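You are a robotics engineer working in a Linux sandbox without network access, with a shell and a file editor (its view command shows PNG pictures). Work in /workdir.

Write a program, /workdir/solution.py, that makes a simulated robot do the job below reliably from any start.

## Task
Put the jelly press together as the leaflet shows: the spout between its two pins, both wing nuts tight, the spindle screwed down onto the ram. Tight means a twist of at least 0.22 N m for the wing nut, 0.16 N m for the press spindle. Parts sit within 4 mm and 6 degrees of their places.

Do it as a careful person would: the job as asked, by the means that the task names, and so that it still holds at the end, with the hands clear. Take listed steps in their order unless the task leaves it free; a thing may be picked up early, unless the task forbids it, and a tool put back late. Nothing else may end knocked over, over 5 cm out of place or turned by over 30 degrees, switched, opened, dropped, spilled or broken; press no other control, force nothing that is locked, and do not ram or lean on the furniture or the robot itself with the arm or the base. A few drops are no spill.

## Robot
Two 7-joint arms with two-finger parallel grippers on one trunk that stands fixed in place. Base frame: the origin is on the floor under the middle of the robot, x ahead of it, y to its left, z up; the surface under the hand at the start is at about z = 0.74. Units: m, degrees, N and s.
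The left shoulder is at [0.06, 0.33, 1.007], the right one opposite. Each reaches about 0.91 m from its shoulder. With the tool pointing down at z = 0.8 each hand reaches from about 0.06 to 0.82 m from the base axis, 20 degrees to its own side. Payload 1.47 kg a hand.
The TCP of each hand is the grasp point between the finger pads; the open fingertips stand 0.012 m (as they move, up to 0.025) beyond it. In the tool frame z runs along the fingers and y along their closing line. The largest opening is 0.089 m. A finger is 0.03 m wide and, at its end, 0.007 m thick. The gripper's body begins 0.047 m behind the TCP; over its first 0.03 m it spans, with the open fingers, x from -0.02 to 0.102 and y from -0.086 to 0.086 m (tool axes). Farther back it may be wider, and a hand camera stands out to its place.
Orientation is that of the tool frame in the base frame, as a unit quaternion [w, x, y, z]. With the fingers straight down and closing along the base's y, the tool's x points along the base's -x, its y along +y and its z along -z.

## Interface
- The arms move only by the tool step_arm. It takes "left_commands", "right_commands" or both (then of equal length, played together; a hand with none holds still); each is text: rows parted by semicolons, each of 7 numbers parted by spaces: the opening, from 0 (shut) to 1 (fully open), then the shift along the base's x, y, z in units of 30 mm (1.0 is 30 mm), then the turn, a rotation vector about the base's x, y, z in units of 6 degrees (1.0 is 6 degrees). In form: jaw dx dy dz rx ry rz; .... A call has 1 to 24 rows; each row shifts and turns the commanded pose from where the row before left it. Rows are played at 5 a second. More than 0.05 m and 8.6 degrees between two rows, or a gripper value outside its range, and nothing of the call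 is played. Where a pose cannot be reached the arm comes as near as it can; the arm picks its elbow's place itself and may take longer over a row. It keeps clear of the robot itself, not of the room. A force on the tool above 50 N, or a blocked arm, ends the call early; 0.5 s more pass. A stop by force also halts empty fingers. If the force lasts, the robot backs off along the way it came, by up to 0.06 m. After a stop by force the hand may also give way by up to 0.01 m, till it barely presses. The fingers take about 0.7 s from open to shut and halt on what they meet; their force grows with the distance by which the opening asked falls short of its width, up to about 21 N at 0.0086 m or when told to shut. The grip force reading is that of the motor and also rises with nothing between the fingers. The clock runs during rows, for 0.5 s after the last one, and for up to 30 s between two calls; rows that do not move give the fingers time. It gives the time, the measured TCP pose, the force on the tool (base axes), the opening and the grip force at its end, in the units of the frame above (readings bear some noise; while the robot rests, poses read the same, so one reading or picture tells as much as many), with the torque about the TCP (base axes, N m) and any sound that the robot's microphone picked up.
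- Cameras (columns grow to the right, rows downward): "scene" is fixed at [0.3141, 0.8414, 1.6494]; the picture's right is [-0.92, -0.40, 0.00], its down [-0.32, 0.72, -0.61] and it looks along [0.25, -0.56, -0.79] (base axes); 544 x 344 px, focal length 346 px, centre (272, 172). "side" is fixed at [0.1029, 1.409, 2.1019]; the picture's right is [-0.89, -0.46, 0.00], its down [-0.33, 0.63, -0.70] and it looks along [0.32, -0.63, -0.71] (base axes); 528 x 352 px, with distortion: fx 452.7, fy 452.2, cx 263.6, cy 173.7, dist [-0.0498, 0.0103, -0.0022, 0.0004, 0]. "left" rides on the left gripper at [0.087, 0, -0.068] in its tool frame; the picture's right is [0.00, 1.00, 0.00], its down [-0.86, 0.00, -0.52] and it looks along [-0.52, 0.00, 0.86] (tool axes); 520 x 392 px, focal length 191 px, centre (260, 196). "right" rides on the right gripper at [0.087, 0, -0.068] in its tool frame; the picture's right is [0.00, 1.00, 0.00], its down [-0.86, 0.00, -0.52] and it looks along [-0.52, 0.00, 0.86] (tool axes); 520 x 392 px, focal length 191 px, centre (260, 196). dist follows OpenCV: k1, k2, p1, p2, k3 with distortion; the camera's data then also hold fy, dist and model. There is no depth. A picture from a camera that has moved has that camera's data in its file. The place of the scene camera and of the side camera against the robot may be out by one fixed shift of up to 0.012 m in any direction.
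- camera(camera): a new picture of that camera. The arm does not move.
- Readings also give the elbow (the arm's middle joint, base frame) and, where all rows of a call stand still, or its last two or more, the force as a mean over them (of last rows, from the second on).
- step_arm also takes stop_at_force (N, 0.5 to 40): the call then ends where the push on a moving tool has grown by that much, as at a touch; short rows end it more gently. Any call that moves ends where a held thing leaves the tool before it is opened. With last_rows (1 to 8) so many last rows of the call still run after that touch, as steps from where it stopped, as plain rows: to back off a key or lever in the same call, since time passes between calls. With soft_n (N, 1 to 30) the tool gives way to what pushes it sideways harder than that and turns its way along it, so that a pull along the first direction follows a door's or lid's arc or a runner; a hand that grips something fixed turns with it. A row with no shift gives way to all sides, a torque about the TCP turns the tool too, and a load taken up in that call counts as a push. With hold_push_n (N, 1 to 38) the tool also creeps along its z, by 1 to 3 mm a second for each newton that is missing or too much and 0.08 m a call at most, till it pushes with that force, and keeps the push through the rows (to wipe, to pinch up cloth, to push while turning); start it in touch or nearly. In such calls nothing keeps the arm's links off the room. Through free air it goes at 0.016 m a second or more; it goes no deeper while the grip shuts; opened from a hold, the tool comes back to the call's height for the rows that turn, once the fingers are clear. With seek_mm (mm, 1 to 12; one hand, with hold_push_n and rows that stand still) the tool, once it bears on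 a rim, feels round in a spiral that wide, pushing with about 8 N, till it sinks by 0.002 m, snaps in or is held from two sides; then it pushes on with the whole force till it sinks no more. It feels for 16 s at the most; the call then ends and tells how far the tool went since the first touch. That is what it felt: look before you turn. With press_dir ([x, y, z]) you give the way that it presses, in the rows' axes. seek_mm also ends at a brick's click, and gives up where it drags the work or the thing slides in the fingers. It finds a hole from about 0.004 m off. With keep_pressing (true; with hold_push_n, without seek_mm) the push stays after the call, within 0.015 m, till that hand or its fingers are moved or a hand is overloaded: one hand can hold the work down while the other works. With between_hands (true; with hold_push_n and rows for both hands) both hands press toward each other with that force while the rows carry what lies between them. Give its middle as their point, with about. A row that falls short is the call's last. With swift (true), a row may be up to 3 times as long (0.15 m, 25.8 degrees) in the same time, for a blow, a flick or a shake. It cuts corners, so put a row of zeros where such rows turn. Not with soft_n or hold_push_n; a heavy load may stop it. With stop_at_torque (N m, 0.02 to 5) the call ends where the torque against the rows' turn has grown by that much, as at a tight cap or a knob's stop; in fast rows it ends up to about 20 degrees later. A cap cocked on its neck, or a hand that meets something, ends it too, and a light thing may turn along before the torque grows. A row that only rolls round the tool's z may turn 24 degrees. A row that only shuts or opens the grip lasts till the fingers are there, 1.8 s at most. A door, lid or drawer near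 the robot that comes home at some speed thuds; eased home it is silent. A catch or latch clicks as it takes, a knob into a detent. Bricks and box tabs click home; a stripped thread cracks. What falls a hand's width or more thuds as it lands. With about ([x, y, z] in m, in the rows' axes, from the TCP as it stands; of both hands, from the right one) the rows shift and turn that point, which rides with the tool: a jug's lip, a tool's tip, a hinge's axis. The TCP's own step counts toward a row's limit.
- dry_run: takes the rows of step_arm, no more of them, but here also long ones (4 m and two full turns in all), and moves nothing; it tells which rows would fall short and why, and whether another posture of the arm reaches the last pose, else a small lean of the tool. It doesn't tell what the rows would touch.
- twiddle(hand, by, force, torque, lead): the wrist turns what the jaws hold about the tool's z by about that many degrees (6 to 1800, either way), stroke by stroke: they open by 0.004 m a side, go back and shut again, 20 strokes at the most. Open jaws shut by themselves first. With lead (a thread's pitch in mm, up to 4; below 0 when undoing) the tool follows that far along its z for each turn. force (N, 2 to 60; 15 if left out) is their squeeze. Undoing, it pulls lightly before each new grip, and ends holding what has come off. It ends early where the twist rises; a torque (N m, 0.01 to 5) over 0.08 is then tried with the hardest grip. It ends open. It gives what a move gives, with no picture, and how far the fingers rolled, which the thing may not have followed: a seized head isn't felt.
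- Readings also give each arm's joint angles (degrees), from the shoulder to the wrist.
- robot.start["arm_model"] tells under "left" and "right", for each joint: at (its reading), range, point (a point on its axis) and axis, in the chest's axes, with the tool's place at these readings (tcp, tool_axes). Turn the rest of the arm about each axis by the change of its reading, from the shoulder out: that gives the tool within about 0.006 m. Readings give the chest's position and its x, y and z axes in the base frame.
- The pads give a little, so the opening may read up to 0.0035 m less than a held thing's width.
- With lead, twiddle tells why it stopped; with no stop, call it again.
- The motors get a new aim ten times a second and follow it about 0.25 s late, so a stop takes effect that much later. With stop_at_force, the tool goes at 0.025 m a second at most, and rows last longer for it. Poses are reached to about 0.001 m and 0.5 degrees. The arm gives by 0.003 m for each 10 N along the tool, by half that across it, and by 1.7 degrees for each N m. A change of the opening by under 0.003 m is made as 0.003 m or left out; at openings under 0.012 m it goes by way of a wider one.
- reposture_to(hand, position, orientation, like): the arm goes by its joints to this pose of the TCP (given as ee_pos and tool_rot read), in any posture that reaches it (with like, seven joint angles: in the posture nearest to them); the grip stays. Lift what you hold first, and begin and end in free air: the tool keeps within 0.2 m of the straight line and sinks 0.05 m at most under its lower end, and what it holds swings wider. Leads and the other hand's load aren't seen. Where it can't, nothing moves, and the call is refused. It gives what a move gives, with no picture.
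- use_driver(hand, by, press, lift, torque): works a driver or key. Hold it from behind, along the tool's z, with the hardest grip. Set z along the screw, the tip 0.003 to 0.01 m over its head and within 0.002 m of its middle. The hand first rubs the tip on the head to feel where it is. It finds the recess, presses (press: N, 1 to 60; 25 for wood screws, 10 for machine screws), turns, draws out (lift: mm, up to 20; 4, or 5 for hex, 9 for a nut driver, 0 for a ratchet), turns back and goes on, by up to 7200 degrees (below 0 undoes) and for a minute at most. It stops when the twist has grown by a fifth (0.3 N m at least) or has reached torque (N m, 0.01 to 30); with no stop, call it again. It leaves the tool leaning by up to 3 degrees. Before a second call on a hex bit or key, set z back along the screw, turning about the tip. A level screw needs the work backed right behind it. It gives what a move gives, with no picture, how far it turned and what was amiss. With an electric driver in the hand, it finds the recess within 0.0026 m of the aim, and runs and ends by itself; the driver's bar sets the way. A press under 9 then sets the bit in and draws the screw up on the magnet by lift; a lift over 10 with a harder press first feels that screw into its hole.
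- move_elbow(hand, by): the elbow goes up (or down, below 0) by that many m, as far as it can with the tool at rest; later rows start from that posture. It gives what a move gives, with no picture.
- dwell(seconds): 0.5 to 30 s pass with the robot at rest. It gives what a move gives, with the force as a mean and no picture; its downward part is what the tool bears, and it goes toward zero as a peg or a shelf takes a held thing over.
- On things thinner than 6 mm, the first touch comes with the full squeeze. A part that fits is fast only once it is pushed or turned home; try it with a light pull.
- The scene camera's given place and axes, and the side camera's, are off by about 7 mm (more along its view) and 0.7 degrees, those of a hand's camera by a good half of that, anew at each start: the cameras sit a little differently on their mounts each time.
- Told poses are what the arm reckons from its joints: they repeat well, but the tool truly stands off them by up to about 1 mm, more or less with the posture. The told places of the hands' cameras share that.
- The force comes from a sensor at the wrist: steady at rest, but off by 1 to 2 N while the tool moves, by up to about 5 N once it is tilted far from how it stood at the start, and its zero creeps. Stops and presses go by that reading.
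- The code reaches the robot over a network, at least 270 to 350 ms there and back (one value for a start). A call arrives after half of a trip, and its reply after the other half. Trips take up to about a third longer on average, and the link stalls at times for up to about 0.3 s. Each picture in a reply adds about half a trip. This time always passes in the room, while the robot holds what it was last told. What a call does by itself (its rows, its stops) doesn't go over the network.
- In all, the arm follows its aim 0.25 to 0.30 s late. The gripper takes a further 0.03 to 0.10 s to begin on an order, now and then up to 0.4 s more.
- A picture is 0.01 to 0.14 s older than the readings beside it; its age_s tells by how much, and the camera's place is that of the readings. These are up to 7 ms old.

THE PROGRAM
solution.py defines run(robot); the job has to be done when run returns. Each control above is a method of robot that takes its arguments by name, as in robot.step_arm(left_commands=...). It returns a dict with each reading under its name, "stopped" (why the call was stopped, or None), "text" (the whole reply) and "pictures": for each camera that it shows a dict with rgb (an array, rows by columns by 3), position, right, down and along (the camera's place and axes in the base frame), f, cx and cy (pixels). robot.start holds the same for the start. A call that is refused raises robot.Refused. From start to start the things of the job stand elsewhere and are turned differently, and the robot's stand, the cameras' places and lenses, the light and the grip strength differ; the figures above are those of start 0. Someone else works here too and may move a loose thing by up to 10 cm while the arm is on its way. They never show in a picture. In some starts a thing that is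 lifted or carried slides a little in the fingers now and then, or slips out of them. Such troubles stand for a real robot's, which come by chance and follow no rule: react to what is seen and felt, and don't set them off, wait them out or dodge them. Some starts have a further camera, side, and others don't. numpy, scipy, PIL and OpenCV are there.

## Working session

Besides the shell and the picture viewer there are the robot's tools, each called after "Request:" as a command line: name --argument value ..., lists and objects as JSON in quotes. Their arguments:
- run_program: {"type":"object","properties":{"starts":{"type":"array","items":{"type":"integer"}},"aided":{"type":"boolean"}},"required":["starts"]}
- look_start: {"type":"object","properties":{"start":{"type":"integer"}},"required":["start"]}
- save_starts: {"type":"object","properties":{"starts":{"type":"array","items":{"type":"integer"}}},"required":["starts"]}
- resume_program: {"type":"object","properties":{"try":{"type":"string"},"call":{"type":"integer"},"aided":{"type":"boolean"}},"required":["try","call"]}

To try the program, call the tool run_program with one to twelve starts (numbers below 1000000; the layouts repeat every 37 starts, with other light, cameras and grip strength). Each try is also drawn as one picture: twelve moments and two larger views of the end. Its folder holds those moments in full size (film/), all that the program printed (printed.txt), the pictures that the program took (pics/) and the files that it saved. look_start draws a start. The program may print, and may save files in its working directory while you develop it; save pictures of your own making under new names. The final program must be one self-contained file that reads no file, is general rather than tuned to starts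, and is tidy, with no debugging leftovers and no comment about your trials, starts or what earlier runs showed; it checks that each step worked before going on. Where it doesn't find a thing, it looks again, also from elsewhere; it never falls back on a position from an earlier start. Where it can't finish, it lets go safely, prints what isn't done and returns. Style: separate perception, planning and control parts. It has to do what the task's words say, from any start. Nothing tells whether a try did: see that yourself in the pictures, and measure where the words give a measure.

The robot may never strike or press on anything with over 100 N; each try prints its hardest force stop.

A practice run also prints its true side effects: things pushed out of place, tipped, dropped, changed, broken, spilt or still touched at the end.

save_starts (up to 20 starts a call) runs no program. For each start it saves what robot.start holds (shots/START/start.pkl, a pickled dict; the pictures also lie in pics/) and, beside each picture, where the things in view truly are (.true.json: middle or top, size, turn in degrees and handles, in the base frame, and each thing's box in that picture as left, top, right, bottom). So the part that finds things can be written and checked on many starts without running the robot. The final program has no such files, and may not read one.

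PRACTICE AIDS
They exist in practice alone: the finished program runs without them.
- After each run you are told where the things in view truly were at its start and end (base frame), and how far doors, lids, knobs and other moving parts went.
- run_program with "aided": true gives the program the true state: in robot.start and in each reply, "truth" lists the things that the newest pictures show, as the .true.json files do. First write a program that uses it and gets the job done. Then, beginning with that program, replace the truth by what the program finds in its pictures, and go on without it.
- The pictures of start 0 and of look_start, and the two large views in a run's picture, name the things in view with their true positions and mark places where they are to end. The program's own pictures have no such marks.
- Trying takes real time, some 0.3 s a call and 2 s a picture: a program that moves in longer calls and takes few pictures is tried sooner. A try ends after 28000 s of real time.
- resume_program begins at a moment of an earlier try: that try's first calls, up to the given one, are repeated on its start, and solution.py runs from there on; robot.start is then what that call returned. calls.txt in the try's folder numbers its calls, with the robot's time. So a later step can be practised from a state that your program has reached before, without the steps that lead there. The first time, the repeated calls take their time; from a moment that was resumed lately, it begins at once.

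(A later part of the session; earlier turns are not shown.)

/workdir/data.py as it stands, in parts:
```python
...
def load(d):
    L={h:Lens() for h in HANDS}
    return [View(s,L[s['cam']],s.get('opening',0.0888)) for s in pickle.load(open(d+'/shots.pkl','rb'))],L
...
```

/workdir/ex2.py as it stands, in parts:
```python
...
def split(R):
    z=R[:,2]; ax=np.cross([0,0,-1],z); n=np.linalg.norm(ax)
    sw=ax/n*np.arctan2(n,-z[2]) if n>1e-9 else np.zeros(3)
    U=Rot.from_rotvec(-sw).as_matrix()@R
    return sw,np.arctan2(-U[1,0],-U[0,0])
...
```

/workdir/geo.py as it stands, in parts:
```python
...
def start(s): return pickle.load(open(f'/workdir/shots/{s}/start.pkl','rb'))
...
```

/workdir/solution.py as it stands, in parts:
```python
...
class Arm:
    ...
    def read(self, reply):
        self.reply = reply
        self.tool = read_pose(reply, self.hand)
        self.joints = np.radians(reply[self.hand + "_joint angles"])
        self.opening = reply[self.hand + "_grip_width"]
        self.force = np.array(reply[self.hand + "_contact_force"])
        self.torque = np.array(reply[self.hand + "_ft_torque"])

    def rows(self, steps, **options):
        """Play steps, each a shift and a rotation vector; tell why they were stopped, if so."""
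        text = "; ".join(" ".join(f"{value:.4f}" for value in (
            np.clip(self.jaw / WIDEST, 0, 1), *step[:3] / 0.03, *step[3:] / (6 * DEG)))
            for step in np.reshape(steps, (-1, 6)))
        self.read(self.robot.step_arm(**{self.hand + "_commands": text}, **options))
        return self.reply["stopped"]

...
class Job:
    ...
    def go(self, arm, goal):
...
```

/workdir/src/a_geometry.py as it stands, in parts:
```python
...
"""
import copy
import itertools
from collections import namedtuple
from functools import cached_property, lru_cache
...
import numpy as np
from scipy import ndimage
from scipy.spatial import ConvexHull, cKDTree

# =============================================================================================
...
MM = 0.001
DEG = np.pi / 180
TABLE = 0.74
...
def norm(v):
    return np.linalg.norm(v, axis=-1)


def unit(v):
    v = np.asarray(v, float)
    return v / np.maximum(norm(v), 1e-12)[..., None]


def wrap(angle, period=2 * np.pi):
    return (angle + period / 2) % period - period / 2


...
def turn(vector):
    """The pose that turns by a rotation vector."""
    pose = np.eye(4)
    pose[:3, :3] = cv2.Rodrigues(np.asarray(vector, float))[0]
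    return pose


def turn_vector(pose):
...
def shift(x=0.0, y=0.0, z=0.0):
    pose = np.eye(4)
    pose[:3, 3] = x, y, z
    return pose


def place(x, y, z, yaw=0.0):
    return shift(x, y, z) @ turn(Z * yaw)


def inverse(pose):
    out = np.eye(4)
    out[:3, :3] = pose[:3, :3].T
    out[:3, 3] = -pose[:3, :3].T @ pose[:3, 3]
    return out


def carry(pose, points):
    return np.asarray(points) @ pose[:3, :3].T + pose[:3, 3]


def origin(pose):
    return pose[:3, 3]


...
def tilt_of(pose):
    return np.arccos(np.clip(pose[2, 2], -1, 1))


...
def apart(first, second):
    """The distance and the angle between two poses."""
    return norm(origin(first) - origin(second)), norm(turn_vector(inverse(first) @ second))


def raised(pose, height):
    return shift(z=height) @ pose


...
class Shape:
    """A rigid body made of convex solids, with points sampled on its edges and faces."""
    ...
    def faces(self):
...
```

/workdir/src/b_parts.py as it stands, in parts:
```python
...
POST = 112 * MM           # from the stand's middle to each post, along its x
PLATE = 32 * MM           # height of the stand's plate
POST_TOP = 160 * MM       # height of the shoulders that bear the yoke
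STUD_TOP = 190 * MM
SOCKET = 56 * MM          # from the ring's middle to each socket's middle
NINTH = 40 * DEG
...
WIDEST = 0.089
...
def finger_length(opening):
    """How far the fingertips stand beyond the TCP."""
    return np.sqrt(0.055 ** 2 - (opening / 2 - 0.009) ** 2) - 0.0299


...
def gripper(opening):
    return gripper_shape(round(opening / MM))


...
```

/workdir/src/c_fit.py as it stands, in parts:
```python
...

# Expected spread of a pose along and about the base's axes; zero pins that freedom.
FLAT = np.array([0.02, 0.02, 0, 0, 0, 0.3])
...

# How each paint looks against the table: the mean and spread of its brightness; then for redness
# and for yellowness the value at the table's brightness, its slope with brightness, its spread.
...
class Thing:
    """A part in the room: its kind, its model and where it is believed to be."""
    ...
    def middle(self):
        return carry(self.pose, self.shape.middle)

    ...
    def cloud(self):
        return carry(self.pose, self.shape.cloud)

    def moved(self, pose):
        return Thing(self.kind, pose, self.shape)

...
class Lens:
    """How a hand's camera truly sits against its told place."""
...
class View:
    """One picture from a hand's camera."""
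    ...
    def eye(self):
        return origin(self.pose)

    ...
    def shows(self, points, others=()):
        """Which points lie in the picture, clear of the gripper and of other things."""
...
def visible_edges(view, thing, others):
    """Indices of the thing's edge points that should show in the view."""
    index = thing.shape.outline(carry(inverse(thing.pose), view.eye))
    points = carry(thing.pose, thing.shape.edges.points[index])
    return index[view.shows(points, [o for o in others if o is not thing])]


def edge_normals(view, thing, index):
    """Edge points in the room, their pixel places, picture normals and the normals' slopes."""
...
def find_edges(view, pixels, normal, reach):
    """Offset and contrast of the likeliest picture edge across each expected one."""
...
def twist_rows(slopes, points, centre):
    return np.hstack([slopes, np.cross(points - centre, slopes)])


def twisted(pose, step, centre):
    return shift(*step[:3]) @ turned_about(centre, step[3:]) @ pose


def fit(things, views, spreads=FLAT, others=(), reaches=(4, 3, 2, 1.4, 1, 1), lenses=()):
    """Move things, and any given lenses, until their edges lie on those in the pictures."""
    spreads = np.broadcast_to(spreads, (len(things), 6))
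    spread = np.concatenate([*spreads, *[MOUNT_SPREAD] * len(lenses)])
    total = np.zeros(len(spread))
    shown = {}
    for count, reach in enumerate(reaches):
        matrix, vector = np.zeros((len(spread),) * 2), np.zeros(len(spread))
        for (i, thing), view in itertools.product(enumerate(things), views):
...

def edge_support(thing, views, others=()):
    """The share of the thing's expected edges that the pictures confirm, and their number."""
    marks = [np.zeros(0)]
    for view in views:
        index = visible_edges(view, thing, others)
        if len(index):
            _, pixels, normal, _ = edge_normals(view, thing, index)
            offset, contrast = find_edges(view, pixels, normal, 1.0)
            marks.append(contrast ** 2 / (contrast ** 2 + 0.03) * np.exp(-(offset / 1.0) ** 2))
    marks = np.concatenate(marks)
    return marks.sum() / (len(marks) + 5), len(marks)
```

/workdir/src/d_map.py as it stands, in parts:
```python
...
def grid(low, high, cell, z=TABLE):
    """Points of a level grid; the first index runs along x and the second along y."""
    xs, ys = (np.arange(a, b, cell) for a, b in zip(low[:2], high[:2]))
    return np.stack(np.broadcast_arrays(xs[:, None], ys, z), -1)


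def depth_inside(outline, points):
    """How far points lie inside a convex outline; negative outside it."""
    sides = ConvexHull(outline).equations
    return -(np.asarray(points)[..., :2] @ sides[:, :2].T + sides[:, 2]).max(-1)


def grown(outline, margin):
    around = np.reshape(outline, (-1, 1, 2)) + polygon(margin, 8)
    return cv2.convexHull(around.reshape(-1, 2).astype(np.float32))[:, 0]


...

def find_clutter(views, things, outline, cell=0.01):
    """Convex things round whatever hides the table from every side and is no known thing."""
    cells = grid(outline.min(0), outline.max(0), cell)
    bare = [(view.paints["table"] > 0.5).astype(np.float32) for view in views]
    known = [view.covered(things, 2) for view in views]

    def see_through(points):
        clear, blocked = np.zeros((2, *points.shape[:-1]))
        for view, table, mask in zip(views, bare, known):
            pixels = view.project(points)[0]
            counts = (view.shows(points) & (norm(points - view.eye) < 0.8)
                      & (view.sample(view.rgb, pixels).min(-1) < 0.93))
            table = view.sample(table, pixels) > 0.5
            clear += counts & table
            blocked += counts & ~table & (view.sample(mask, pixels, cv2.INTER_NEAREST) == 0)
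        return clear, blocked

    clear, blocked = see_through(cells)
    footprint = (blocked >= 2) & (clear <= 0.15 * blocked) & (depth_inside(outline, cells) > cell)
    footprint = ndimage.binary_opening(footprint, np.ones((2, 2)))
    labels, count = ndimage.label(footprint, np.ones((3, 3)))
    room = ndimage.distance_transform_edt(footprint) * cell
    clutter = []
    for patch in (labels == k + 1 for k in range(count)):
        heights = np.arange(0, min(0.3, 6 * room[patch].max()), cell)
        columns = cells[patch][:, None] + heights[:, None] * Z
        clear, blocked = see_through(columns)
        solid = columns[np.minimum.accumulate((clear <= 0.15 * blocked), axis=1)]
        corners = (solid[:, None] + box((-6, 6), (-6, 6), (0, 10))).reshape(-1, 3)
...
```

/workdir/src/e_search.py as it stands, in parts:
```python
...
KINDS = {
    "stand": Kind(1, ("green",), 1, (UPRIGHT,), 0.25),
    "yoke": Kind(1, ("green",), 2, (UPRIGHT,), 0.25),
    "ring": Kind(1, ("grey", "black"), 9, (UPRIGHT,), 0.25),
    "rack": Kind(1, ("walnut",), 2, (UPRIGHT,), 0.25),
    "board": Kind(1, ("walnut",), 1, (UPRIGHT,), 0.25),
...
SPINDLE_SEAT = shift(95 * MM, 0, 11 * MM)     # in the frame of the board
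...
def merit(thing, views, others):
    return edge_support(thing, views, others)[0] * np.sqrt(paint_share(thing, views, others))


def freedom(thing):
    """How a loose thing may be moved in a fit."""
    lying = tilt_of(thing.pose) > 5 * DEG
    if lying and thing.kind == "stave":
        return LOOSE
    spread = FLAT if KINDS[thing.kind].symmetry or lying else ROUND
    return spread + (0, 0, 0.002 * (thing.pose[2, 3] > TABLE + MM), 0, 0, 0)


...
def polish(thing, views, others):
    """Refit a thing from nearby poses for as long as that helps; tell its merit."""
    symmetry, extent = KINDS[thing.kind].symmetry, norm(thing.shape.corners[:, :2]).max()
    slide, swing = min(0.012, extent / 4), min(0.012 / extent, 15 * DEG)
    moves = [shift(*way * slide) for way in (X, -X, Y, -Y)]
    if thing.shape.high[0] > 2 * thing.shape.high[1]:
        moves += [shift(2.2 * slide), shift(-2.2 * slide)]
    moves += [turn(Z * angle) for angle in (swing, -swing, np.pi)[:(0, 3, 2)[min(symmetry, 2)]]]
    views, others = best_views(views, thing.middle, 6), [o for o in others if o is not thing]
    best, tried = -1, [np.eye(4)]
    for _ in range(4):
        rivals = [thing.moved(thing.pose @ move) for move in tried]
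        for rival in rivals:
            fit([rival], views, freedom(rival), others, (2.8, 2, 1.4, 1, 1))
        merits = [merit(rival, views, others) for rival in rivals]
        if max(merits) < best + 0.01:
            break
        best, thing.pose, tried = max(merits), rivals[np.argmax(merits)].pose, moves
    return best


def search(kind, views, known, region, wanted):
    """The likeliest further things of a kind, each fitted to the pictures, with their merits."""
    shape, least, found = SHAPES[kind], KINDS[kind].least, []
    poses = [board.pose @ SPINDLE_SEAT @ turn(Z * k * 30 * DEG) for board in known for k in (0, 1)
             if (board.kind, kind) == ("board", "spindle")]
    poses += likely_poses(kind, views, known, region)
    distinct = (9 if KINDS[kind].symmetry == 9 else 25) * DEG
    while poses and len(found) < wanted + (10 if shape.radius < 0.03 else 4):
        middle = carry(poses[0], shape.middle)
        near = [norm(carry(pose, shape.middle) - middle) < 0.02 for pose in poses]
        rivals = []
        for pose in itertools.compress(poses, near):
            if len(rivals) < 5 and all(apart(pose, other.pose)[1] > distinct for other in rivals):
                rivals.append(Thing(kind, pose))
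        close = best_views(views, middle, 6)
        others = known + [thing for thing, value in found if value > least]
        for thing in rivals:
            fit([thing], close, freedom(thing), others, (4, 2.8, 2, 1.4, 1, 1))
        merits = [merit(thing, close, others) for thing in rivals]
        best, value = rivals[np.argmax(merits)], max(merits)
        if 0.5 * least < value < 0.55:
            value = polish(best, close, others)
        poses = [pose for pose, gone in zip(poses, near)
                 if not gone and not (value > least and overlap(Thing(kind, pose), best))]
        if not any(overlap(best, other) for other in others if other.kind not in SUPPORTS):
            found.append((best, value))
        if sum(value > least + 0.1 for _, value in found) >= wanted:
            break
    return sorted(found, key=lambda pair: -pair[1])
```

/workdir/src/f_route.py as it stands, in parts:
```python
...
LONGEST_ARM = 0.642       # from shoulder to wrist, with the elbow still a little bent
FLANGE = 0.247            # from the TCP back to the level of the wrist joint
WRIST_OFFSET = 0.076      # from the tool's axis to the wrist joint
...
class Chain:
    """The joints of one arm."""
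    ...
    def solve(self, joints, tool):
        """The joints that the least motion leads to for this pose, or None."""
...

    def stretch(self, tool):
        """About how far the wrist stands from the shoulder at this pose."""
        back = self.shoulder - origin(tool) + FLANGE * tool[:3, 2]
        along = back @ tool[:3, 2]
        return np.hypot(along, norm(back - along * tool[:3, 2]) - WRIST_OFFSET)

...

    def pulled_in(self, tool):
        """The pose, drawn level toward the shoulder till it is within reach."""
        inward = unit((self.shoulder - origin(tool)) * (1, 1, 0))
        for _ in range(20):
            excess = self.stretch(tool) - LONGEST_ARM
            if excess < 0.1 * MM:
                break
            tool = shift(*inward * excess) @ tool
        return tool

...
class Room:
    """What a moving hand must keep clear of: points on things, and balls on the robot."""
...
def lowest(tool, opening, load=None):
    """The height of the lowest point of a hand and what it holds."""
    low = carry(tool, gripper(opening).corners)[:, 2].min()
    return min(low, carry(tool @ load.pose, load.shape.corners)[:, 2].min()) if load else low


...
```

```bash
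cd /workdir && export OMP_NUM_THREADS=1 OPENBLAS_NUM_THREADS=1 && cp -r src src_ctx2 && python - <<'E'
p='src/c_fit.py'; s=open(p).read()
old=s[s.index('# Expected spread of a pose'):s.index('# How each paint looks')]
new='''# How a pose may be off: each column is one likely shift and turn, in the base's axes.
FLAT = np.diag([0.02, 0.02, 0, 0, 0, 0.3])
ROUND = np.diag([0.02, 0.02, 0, 0, 0, 0])
LOOSE = np.diag([0.02, 0.02, 0.01, 0.2, 0.2, 0.3])
UPWARD = np.diag([0, 0, MM, 0, 0, 0])
MOUNT_SPREAD = np.diag([3 * MM, 3 * MM, 6 * MM] + [0.4 * DEG] * 3)

'''
s=s.replace(old,new)
old=s[s.index('def fit('):s.index('def edge_support')]
new='''def fit(things, spreads, views, others=(), reaches=(4, 2.8, 2, 1.4, 1, 1), lenses=(), focus=None):
    """Move things, and any given lenses, until their edges lie on those in the pictures.

    Each round looks for edges within one of the reaches, in pixels. Edges near a given focus
    count most.
    """
    spread = block_diag(*spreads, *[MOUNT_SPREAD] * len(lenses))
    total, shown = np.zeros(len(spread)), {}
    for count, reach in enumerate(reaches):
        matrix, vector = np.zeros((len(spread),) * 2), np.zeros(len(spread))
        for (i, thing), view in itertools.product(enumerate(things), views):
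            if count % 3 == 0:
                shown[i, view] = visible_edges(view, thing, {*things, *others})
            if len(shown[i, view]) < 4:
                continue
            points, pixels, normal, slopes = edge_normals(view, thing, shown[i, view])
            offset, contrast = find_edges(view, pixels, normal, reach)
            weight = (contrast ** 2 / (contrast ** 2 + 0.05)
                      / (1 + (offset / (0.6 * reach)) ** 2) ** 2 / reach ** 2)
            if focus is not None:
                weight *= 0.05 + np.exp(-(norm(points - focus) / 0.04) ** 2)
            rows = np.zeros((len(points), len(spread)))
            rows[:, 6 * i:6 * i + 6] = twist_rows(slopes, points, thing.middle)
            if view.lens in lenses:
                k = 6 * (len(things) + lenses.index(view.lens))
                rows[:, k:k + 6] = -twist_rows(slopes @ view.pose[:3, :3],
                                               carry(inverse(view.pose), points), 0)
            matrix += rows.T @ (rows * weight[:, None])
            vector += rows.T @ (offset * weight)
        step = np.linalg.solve(spread.T @ matrix @ spread + np.eye(len(spread)),
                               spread.T @ vector - total)
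        total += step
        moves = (spread @ step).reshape(-1, 6)
        for thing, move in zip(things, moves):
            thing.pose = twisted(thing.pose, move, thing.middle)
        for lens, move in zip(lenses, moves[len(things):]):
            lens.error = lens.error @ twisted(np.eye(4), move, np.zeros(3))


def play_in_hand(thing, tool):
    """How a held thing may be off: most of all it slides on the pads or swings between them."""
    axes = tool[:3, :3]
    turns = axes * (2 * DEG, 6 * DEG, 1 * DEG)
    lever = thing.middle - carry(tool, 0.02 * Z)
    return np.block([[axes * (3 * MM, 0.8 * MM, 1.5 * MM), np.cross(turns.T, lever).T],
                     [np.zeros((3, 3)), turns]])


'''
s=s.replace(old,new); open(p,'w').write(s)
p='src/a_geometry.py'; s=open(p).read()
s=s.replace("from scipy import ndimage\n","from scipy import ndimage\nfrom scipy.linalg import block_diag\n").replace("import copy\n","import copy\nimport heapq\n")
open(p,'w').write(s)
p='src/e_search.py'; s=open(p).read()
s=s.replace("return spread + (0, 0, 0.002 * (thing.pose[2, 3] > TABLE + MM), 0, 0, 0)","return spread + UPWARD * (thing.pose[2, 3] > TABLE + MM)")
s=s.replace("fit([rival], views, freedom(rival), others,","fit([rival], [freedom(rival)], views, others,")
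s=s.replace("fit([thing], close, freedom(thing), others, (4, 2.8, 2, 1.4, 1, 1))","fit([thing], [freedom(thing)], close, others)")
open(p,'w').write(s)
p='src/f_route.py'; s=open(p).read()
old=s[s.index('    def stretch(self, tool):'):s.index('    def pulled_in(')]
new='''    def stretch(self, tools):
        """About how far the wrist stands from the shoulder at each pose."""
        axis = tools[..., :3, 2]
        back = self.shoulder - tools[..., :3, 3] + FLANGE * axis
        along = np.sum(back * axis, -1)
        return np.hypot(along, norm(back - along[..., None] * axis) - WRIST_OFFSET)

    def wrist_angle(self, tools):
        """About how far the last joint is turned from the middle of its range at each pose."""
        side, axis = tools[..., :3, 0], tools[..., :3, 2]
        level = side + (axis - Z) * side[..., 2:] / (1.0001 - axis[..., 2:])
        out = tools[..., :3, 3] - self.shoulder
        return wrap(np.arctan2(level[..., 1], level[..., 0]) - np.arctan2(out[..., 1], out[..., 0]))

    def effort(self, tools):
        """How awkward each pose is for the arm; infinite if it is out of reach."""
        lean, stretch, wrist = lean_of(tools), self.stretch(tools), abs(self.wrist_angle(tools))
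        cost = lean + 10 * np.maximum(stretch - 0.61, 0) + np.maximum(wrist - 125 * DEG, 0)
        return np.where((lean < 58 * DEG) & (stretch < LONGEST_ARM) & (wrist < 155 * DEG),
                        cost, np.inf)

'''
s=s.replace(old,new); open(p,'w').write(s)
p='src/b_parts.py'; s=open(p).read()
s+='''

def lean_of(tools):
    return np.arccos(np.clip(-tools[..., 2, 2], -1, 1))
'''
open(p,'w').write(s)
E
cat > src/e_world.py <<'E'


# =============================================================================================
# Perception: what is believed about the room
# =============================================================================================

LARGE = ("stand", "yoke", "ring", "rack", "board", "hoop", "pan")
SMALL = ("washer", "nut")


class World:
    """The table and the things on it."""

    def __init__(self):
        self.things, self.outline = [], None

    def every(self, kind):
        return [thing for thing in self.things if thing.kind == kind]

    def loose(self, kind):
        return [thing for thing in self.every(kind) if not thing.fitted]

    def fitted(self, kind):
        return [thing for thing in self.every(kind) if thing.fitted]

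    def besides(self, *things):
        return [thing for thing in self.things if thing not in things]

    def missing(self, kind):
        return KINDS[kind].count - len(self.every(kind))

    def chart(self, views, lenses):
        """Find the table and the things in a first survey, and calibrate the lenses on them."""
        region = grown(self.outline, 0.02)
        self.find(LARGE, views, region, 0.7)
        fit(self.things, [FLAT] * len(self.things), views, (), (5, 4, 3, 3, 2, 2), lenses)
        self.things = [thing for thing in self.things
                       if polish(thing, views, self.things) > KINDS[thing.kind].least]
        for kinds in (LARGE, ("stave", "ram", "spindle")):
            self.find(kinds, views, region)
            fit(self.things, [freedom(thing) for thing in self.things], views, (),
                (2, 2, 1.4, 1.4, 1, 1), lenses)
        self.things += find_clutter(views, self.things, self.outline)
        for board in self.every("board"):
            self.find(("washer",), views, grown(board.cloud[:, :2], 0.01))

    def find(self, kinds, views, region, leniency=1.0):
        """Search a region for the missing things of some kinds."""
        for kind in filter(self.missing, kinds):
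            known = [thing for thing in self.things if thing.kind != "clutter"
                     or (kind in SMALL and thing.shape.high[2] > TABLE + 0.05)]
            found = search(kind, views, known, region, self.missing(kind))
            note("found", kind, [(round(v, 2), t.middle.round(3), round(tilt_of(t.pose) / DEG)) for t, v in found[:self.missing(kind) + 1]])
            self.things += [thing for thing, value in found[:self.missing(kind)]
                            if value > leniency * KINDS[kind].least]

    def take_stock(self, views, region, kinds):
        """From new pictures, forget what has left a region and look there for what is missing."""
        for thing in list(self.things):
            if thing.fitted or depth_inside(region, thing.middle) < 0:
                continue
            if thing.kind == "clutter":
                gone = thing.shape.radius < 0.1
            else:
                gone = (self.in_sight(thing, views)
                        and polish(thing, views, self.things) < 0.8 * KINDS[thing.kind].least)
            if gone:
                note("gone", thing.kind, thing.middle)
                self.things.remove(thing)
        self.find([kind for kind in KINDS if kind in kinds or kind not in SMALL], views, region)
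        self.things += find_clutter(views, self.things, self.outline, region)

    def in_sight(self, thing, views):
        """Whether the pictures would show enough of a thing to tell that it is there."""
        points = carry(thing.pose, thing.shape.faces.points[:60])
        return any(norm(view.eye - thing.middle) < 0.5
                   and view.shows(points, self.besides(thing)).mean() > 0.55 for view in views)

    def confirm(self, thing, view, spread=None, focus=None):
        """Refit a thing to a new picture, if the picture bears it out."""
        trial, others = thing.moved(thing.pose), self.besides(thing)
        fit([trial], [freedom(thing) if spread is None else spread], [view], others,
            (3, 2, 1.4, 1, 1, 1), focus=focus)
        value = merit(trial, [view], others)
        note("confirm", thing.kind, round(value, 2), (trial.middle - thing.middle) / MM, turn_vector(trial.pose @ inverse(thing.pose)) / DEG)
        if value < 0.6 * KINDS[thing.kind].least:
            return False
        thing.pose = trial.pose
        return True
E
python - <<'E'
p='/workdir/src/d_map.py'; s=open(p).read()
s=s.replace('def find_clutter(views, things, outline, cell=0.01):','def find_clutter(views, things, *regions, cell=0.01):')
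s=s.replace("    cells = grid(outline.min(0), outline.max(0), cell)\n    bare","    cells = grid(regions[-1].min(0), regions[-1].max(0), cell)\n    bare")
s=s.replace("    footprint = (blocked >= 2) & (clear <= 0.15 * blocked) & (depth_inside(outline, cells) > cell)\n","    footprint = (blocked >= 2) & (clear <= 0.15 * blocked)\n    footprint &= np.all([depth_inside(region, cells) > cell for region in regions], 0)\n")
open(p,'w').write(s)
E
cat > src/g_grips.py <<'E'


# =============================================================================================
# Planning: grips, seats and transfers
# =============================================================================================

# Where a part can be pinched: a point between the pads, the closing line, the part's width there
# and how far below the point the fingers reach.
Pinch = namedtuple("Pinch", "point axis width depth")
Grip = namedtuple("Grip", "pose width")               # the tool's pose is in the part's frame
Take = namedtuple("Take", "hand thing grip opening")


def pinches(point, axis, width, depths, degrees=(0,)):
    return [Pinch(carry(turn(Z * angle * DEG), MM * np.array(point)),
                  carry(turn(Z * angle * DEG), unit(axis)), width * MM, depth * MM)
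            for angle in degrees for depth in depths]


PINCHES = {
    "pan": pinches((87.9, 0, 13), (3, 0, -1), 4.1, (7,), range(40, 321, 20)),
    "ring": pinches((56, 0, 13), X, 24, (11, 3.5), range(0, 360, 40)),
    "stave": pinches((0, 0, 87), Y, 6.2, (8,)) + pinches((0, 0, 87), X, 27, (8,))
    + [pinch for z in (66, 48) for pinch in
       pinches((0, 0, z), Y, 12, (11,)) + pinches((0, 0, z), X, 30.8, (5,))],
    "hoop": pinches((62.2, 0, 12), X, 4.4, (10, 3.5), range(0, 360, 40)),
    "ram": pinches((0, 0, 88), X, 32, (14,), range(0, 180, 15)),
    "yoke": pinches((0, 0, 8), Y, 34.8, (6,)),
    "washer": pinches((0, 0, 2), X, 21.4, (4, 1.3), range(0, 180, 15)),
    "nut": pinches((0, 0, 17), Y, 3.2, (4,)) + pinches((0, 0, 17), X, 44.4, (2,)),
    "spindle": pinches((0, 0, 67.3), Y, 48, (8,), (0, 60, 120))
    + pinches((0, 0, 67.3), X, 51.8, (12,), (0, 60, 120)),
}


def grips(kind, pose):
    """The grips on a part in a pose, from above or leaning about the closing line."""
    found = []
    for pinch in PINCHES[kind]:
        point, axis = carry(pose, pinch.point), pose[:3, :3] @ pinch.axis
        if abs(axis[2]) > 0.45:
            continue
        down = unit(axis[2] * axis - Z)
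        aside = np.cross(axis, down)
        for lean, flip in itertools.product(np.radians([0, 20, -20, 35, -35, 45, -45, 55, -55]), (1, -1)):
            along, corner = np.cos(lean) * down + np.sin(lean) * aside, 0.015 * np.sin(lean)
            tip = point + (pinch.depth - abs(corner)) * down + corner * aside
            tool = shift(*tip - finger_length(pinch.width) * along)
            tool[:3, :3] = np.c_[np.cross(flip * axis, along), flip * axis, along]
            found.append(Grip(inverse(pose) @ tool, pinch.width))
    return found


# How a part goes in: its height over its seat when it may first touch, and when it is let go.
Fitting = namedtuple("Fitting", "entry release")
FITTINGS = {
    "pan": Fitting(11 * MM, 0), "ring": Fitting(8 * MM, 0), "stave": Fitting(14 * MM, 0),
    "hoop": Fitting(18 * MM, 10.5 * MM), "ram": Fitting(81.3 * MM, 0), "yoke": Fitting(30 * MM, 0),
    "washer": Fitting(14 * MM, 3 * MM), "nut": Fitting(0, 0), "spindle": Fitting(0, 0),
}


class Seat(namedtuple("Seat", "base local entry release")):
    """A place for a part, in the frame of the thing that takes it, or on the table."""

    @property
    def pose(self):
        return self.base.pose @ self.local if self.base else self.local


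def free_seats(world, kind):
    """The next place for a part of a kind, in each of the turns that it may have there."""
    stand, = world.every("stand")
    base = {"ring": "pan", "stave": "ring", "hoop": "ring", "ram": "ring", "spindle": "yoke"}
    base = world.fitted(base[kind])[0] if kind in base else stand
    spots = {
        "pan": [place(0, 0, PLATE, -90 * DEG)],
        "ring": [shift(z=4 * MM)],
        "stave": [turn(Z * NINTH * k) @ place(SOCKET, 0, 4 * MM, 90 * DEG) for k in range(9)],
        "hoop": [shift(z=81.5 * MM)],
        "ram": [shift(z=18 * MM)],
        "yoke": [shift(z=POST_TOP)],
        "washer": [shift(x, 0, POST_TOP + 16 * MM) for x in (POST, -POST)],
        "nut": [shift(x, 0, STUD_TOP) for x in (POST, -POST)],
        "spindle": [shift(z=22 * MM)],
    }[kind]
    spots = [spot for spot in spots if all(
        norm((origin(base.pose @ spot) - origin(other.pose))[:2]) > 0.015
        for other in world.fitted(kind))]
    spot = max(spots, key=lambda spot: abs(origin(inverse(stand.pose) @ base.pose @ spot)[0]))
    turns = 12 if kind in ("ram", "washer", "nut", "spindle") else KINDS[kind].symmetry
    return [Seat(base, spot @ turn(Z * 2 * np.pi * k / turns), *FITTINGS[kind])
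            for k in range(turns)]


def cheapest(options, extra):
    """Go through (least cost, option) pairs by their full cost, finding extra costs as needed."""
    waiting = []
    for count, (least, option) in enumerate(sorted(options, key=lambda pair: pair[0])):
        while waiting and waiting[0][0] <= least:
            yield heapq.heappop(waiting)[2]
        cost = least + extra(*option)
        if cost < np.inf:
            heapq.heappush(waiting, (cost, count, option))
    yield from (option for *_, option in sorted(waiting))


def crowding(gap):
    return np.inf if gap < 0.6 * MM else max(0.0, 1 - gap / (6 * MM)) ** 2


def column_gap(room, tool, opening, height=0.06):
    """The clearance of a hand that comes straight down to a pose."""
    gap = lowest(tool, opening) - TABLE + 5.3 * MM
    if gap < 5.3 * MM:
        return 0
    for lift in np.arange(0, height + MM, 0.015):
        gap = min(gap, room.gap(gripper(opening), raised(tool, lift), 6 * MM))
        if gap < 0:
            break
    return gap


def approach(rooms, thing, grip):
    """The opening with which to come down on a thing, and the cost of how close that is."""
    tool, options = thing.pose @ grip.pose, []
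    if gripper(grip.width + 3 * MM).gap(carry(inverse(grip.pose), thing.shape.cloud), MM) < 0:
        return 0, np.inf
    for margin in (11 * MM, 7 * MM, 4 * MM):
        opening = max(grip.width + 2 * margin, 0.013)
        cost = crowding(column_gap(rooms[thing], tool, opening)) + 2 * crowding(margin - MM)
        cost += 9 * (column_gap(Room(thing.cloud), raised(tool, MM), opening, 0.02) < 0.6 * MM)
        options.append((cost, -opening))
        if cost == 0:
            break
    cost, opening = min(options)
    return -opening, cost if cost < 9 else np.inf


def parting(grip):
    """The opening with which a part is let go."""
    return max(grip.width + 7 * MM, 0.013)


class Planner:
    """Chooses the hand, the grip and the place for each move of a part."""

    def __init__(self, world, chains):
        self.world, self.chains = world, chains

    def room(self, *without, balls=()):
        return Room(np.vstack([thing.cloud for thing in self.world.besides(*without)]), balls)

    def transfers(self, things, seats, most_lean, prices=0):
        """Takes, each with a seat, by which a thing gets to one of the seats; the best first."""
        rooms = {thing: self.room(thing) for thing in things}
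        goals, options = np.array([seat.pose for seat in seats]), []
        lifts = np.array([shift(z=seat.entry + 5 * MM) for seat in seats])
        for thing in things:
            for grip, (hand, chain) in itertools.product(grips(thing.kind, thing.pose),
                                                         self.chains.items()):
                pick, puts = chain.effort(thing.pose @ grip.pose), goals @ grip.pose
                if pick < np.inf:
                    costs = pick + chain.effort(lifts @ puts) + prices
                    costs += 0.3 * norm(goals[:, :3, 3] - origin(thing.pose))
                    costs[lean_of(puts) > most_lean] = np.inf
                    options += [(costs[i], (hand, thing, grip, seats[i]))
                                for i in np.argsort(costs)[:6] if costs[i] < np.inf]
        approaches = {}

        def extra(hand, thing, grip, seat):
            if id(grip) not in approaches:
                approaches[id(grip)] = approach(rooms, thing, grip)
            if approaches[id(grip)][1] == np.inf:
                return np.inf
            tool = raised(seat.pose, seat.release) @ grip.pose
            return approaches[id(grip)][1] + crowding(column_gap(rooms[thing], tool, parting(grip)))

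        for hand, thing, grip, seat in cheapest(options, extra):
            yield Take(hand, thing, grip, approaches[id(grip)][0]), seat

    def direct(self, kind):
        """Transfers of a loose part of a kind straight to its seat."""
        lean = (22 if kind == "pan" else 3) * DEG
        return self.transfers(self.world.loose(kind), free_seats(self.world, kind), lean)

    def relays(self, thing):
        """Transfers of a part to where it stands upright and can be taken to its seat."""
        kind, shape = thing.kind, thing.shape
        finals = np.array([seat.pose for seat in free_seats(self.world, kind)])
        seats, prices = self.resting_places(thing)
        goals, onward = np.array([seat.pose for seat in seats]), np.full(len(seats), np.inf)
        for grip, chain in itertools.product(grips(kind, np.eye(4)), self.chains.values()):
            if lean_of(grip.pose) < (22 if kind == "pan" else 3) * DEG:
                onward = np.minimum(onward, chain.effort(goals @ grip.pose)
                                    + chain.effort(finals @ grip.pose).min())
        return self.transfers([thing], seats, np.pi, prices + onward)

    def resting_places(self, thing):
        """Seats where a part can stand for a while, and the cost of how crowded each is."""
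        if thing.kind == "spindle":
            seats = [Seat(board, SPINDLE_SEAT @ turn(Z * k * 15 * DEG), 24 * MM, 0)
                     for board in self.world.every("board") for k in range(24)]
            return seats, np.zeros(len(seats))
        outline = self.world.outline
        cells = grid(outline.min(0), outline.max(0), 0.025).reshape(-1, 3)
        extent = norm(thing.shape.corners[:, :2]).max()
        points = np.vstack([other.cloud for other in self.world.besides(thing)])
        gaps = cKDTree(points[:, :2]).query(cells[:, :2])[0] - extent
        edge = depth_inside(outline, cells) - extent
        reach = np.max([norm(cells - chain.shoulder) for chain in self.chains.values()], 0)
        prices = 8 * np.maximum(0.07 - gaps, 0) + 8 * np.maximum(0.07 - edge, 0)
        usable = np.flatnonzero((gaps > 0.015) & (edge > 0.02) & (reach < 1.15))
        angles = np.arange(0, 360, 20) * DEG
        return ([Seat(None, place(*cells[i], angle), 0, 0) for i in usable for angle in angles],
                np.repeat(prices[usable], len(angles)))
E
cat > src/h_arm.py <<'E'


# =============================================================================================
# Control: one arm's motions and touches
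# =============================================================================================


class Trouble(Exception):
    """A step did not work out; the text says which and how."""


def read_pose(reply, hand):
    w, *axis = unit(reply[hand + "_tool_rot"])
    angle = wrap(2 * np.arctan2(norm(axis), w))
    return shift(*reply[hand + "_ee_pos"]) @ turn(unit(axis) * angle)


def step_between(start, end):
    return np.r_[origin(end) - origin(start), turn_vector(end @ inverse(start))]


STILL = np.zeros(6)


class Arm:
    """One arm with its gripper and camera."""

    def __init__(self, robot, hand):
        self.robot, self.hand = robot, hand
        chest = shift(*robot.start["chest position"])
        chest[:3, :3] = np.array(robot.start["chest axes"]).T
        self.chain = Chain(robot.start["arm_model"][hand], chest)
        self.lens = Lens()
        self.read(robot.start)
        self.jaw = self.opening
        self.held, self.load = None, None

    def read(self, reply):
        self.reply = reply
        self.tool = read_pose(reply, self.hand)
        self.joints = np.radians(reply[self.hand + "_joint angles"])
        self.opening = reply[self.hand + "_grip_width"]
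        self.force = np.array(reply[self.hand + "_contact_force"])
        self.torque = np.array(reply[self.hand + "_ft_torque"])

    def rows(self, steps, **options):
        """Play steps, each a shift and a rotation vector; tell why they were stopped, if so."""
        text = "; ".join(" ".join(f"{value:.4f}" for value in (
            np.clip(self.jaw / WIDEST, 0, 1), *step[:3] / 0.03, *step[3:] / (6 * DEG)))
            for step in np.reshape(steps, (-1, 6)))
        self.read(self.robot.step_arm(**{self.hand + "_commands": text}, **options))
        return self.reply["stopped"]

    def travel(self, poses):
        """Go through poses in free air."""
        while poses:
            chunk, poses = [self.tool] + poses[:22], poses[22:]
            steps = [step_between(a, b) for a, b in zip(chunk, chunk[1:])]
            stopped = self.rows(steps + [STILL] * (not poses))
            distance, angle = apart(self.tool, chunk[-1])
            if stopped or distance > 0.008 or angle > 3 * DEG:
                raise Trouble(f"the {self.hand} arm did not arrive ({stopped or 'fell short'})")

    def nudge(self, step, pace=0.02, **options):
        """Shift and turn by a step, in rows no longer than the pace, and come to rest."""
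        step = np.r_[step, STILL][:6]
        count = int(np.clip(np.ceil(max(norm(step[:3]) / pace, norm(step[3:]) / (4 * DEG))), 1, 22))
        return self.rows([step / count] * count + [STILL] * 2, **options)

    def move(self, goal, pace=0.02, **options):
        return self.nudge(step_between(self.tool, goal), pace, **options)

    def set_jaw(self, opening):
        self.jaw = opening
        self.rows([STILL] * 3)

    def look(self):
        picture = self.robot.camera(camera=self.hand)["pictures"][self.hand]
        return View(picture, self.lens, self.opening)
E
cat > devtail.py <<'E'


import os, pickle, time
np.set_printoptions(precision=3, suppress=True, linewidth=200)
_log = open("log.txt", "w"); _calls = [0]; _t0 = time.process_time()
def note(*a):
    _log.write("[%d %.0fs] " % (_calls[0], time.process_time() - _t0) + " ".join(str(x) for x in a).replace("np.float64", "").replace("array", "") + "\n"); _log.flush()

class Spy:
    def __init__(self, robot, start=None): self._r = robot; self.start = start or robot.start; self.Refused = robot.Refused
    def __getattr__(self, n):
        f = getattr(self._r, n)
        def g(**k):
            _calls[0] += 1
            try: r = f(**k)
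            except Exception as e:
                note("   !", n, repr(e)[:300]); _calls[0] -= 1; raise
            if n != "camera":
                h = k.get("hand") or ("left" if "left_commands" in k else "right")
                o = {a: b for a, b in k.items() if "commands" not in a and a != "hand"}
                rows = np.array([x.split() for x in k.get(h + "_commands", "0 0 0 0 0 0 0").split(";")], float)
                extra = [l for l in r["text"].split("\n") if "sound" in l.lower() or n != "step_arm" and ":" not in l]
                note("   .", h[0], n if n != "step_arm" else "%dx%s" % (len(rows), (rows.sum(0)[1:] * [30, 30, 30, 6, 6, 6]).round(1)), o or "", "p", (np.array(r[h + "_ee_pos"]) * 1e3).round(1), "F", r[h + "_contact_force"], "T", r[h + "_ft_torque"], "w%.1f" % (r[h + "_grip_width"] * 1e3), r["stopped"] or "", extra or "")
                self.last = {a: b for a, b in r.items() if a != "pictures"}; self.last_call = _calls[0]
            return r
        return g

def checkpoint(job, label):
    spy = job.arms["left"].robot
    st = dict(start={**{k: v for k, v in spy.start.items() if k != "pictures"}, **spy.last}, outline=job.world.outline, parked=set(job.parked),
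              things=[(t.kind, t.pose, t.fitted, t.shape.solids if t.kind == "clutter" else None) for t in job.world.things],
              arms={h: (a.lens.error, a.jaw) for h, a in job.arms.items()})
    pickle.dump(st, open("ck_%d.pkl" % _calls[0], "wb")); note("CHECKPOINT", label)

def restore(robot, run, call):
    st = pickle.load(open("/workdir/runs/%s/ck_%d.pkl" % (run, call), "rb")); _calls[0] = call
    spy = Spy(robot, st["start"]); spy.last = st["start"]
    job = Job(spy); job.world.outline = st["outline"]; job.parked = st["parked"]
    for k, p, f, s in st["things"]:
        t = Thing(k, p, Shape(s, 6 * MM) if s else None); t.fitted = f; job.world.things.append(t)
    for h, (e, j) in st["arms"].items(): job.arms[h].lens.error, job.arms[h].jaw = e, j
    return job

_look = Arm.look
def look(self):
    v = _look(self); w = getattr(self, "dev_world", None)
    pickle.dump(dict(hand=self.hand, opening=self.opening, lens=self.lens.error, told=v.told, focal=v.focal, centre=v.centre,
                     things=[(t.kind, t.pose) for t in (w.things if w else []) if t.kind != "clutter"]), open("v_%d.pkl" % _calls[0], "wb"))
    return v
Arm.look = look
_init = Job.__init__
def init(self, robot):
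    _init(self, robot)
    for a in self.arms.values(): a.dev_world = self.world
Job.__init__ = init
_run = run
def run(robot):
    if "experiment" in globals(): return experiment(robot)
    if RESUME: return restore(robot, *RESUME).finish()
    _run(Spy(robot))
E
cat > build.sh <<'E'
#!/bin/bash
# build.sh [run call] ; EXP=file adds an experiment
cd /workdir; cat src/*.py devtail.py > solution.py
if [ -n "$1" ]; then echo "RESUME=('$1',$2)" >> solution.py; else echo "RESUME=None" >> solution.py; fi
[ -n "$EXP" ] && cat $EXP >> solution.py
python -m pyflakes solution.py 2>/dev/null | grep -v "redefinition\|imported but" | head; python -m py_compile solution.py
E
chmod +x build.sh; python -m pyflakes --version; python -m pylint --version; python -m pycodestyle --version
```

```text
python3.13: No module named pyflakes
python3.13: No module named pylint
python3.13: No module named pycodestyle
```

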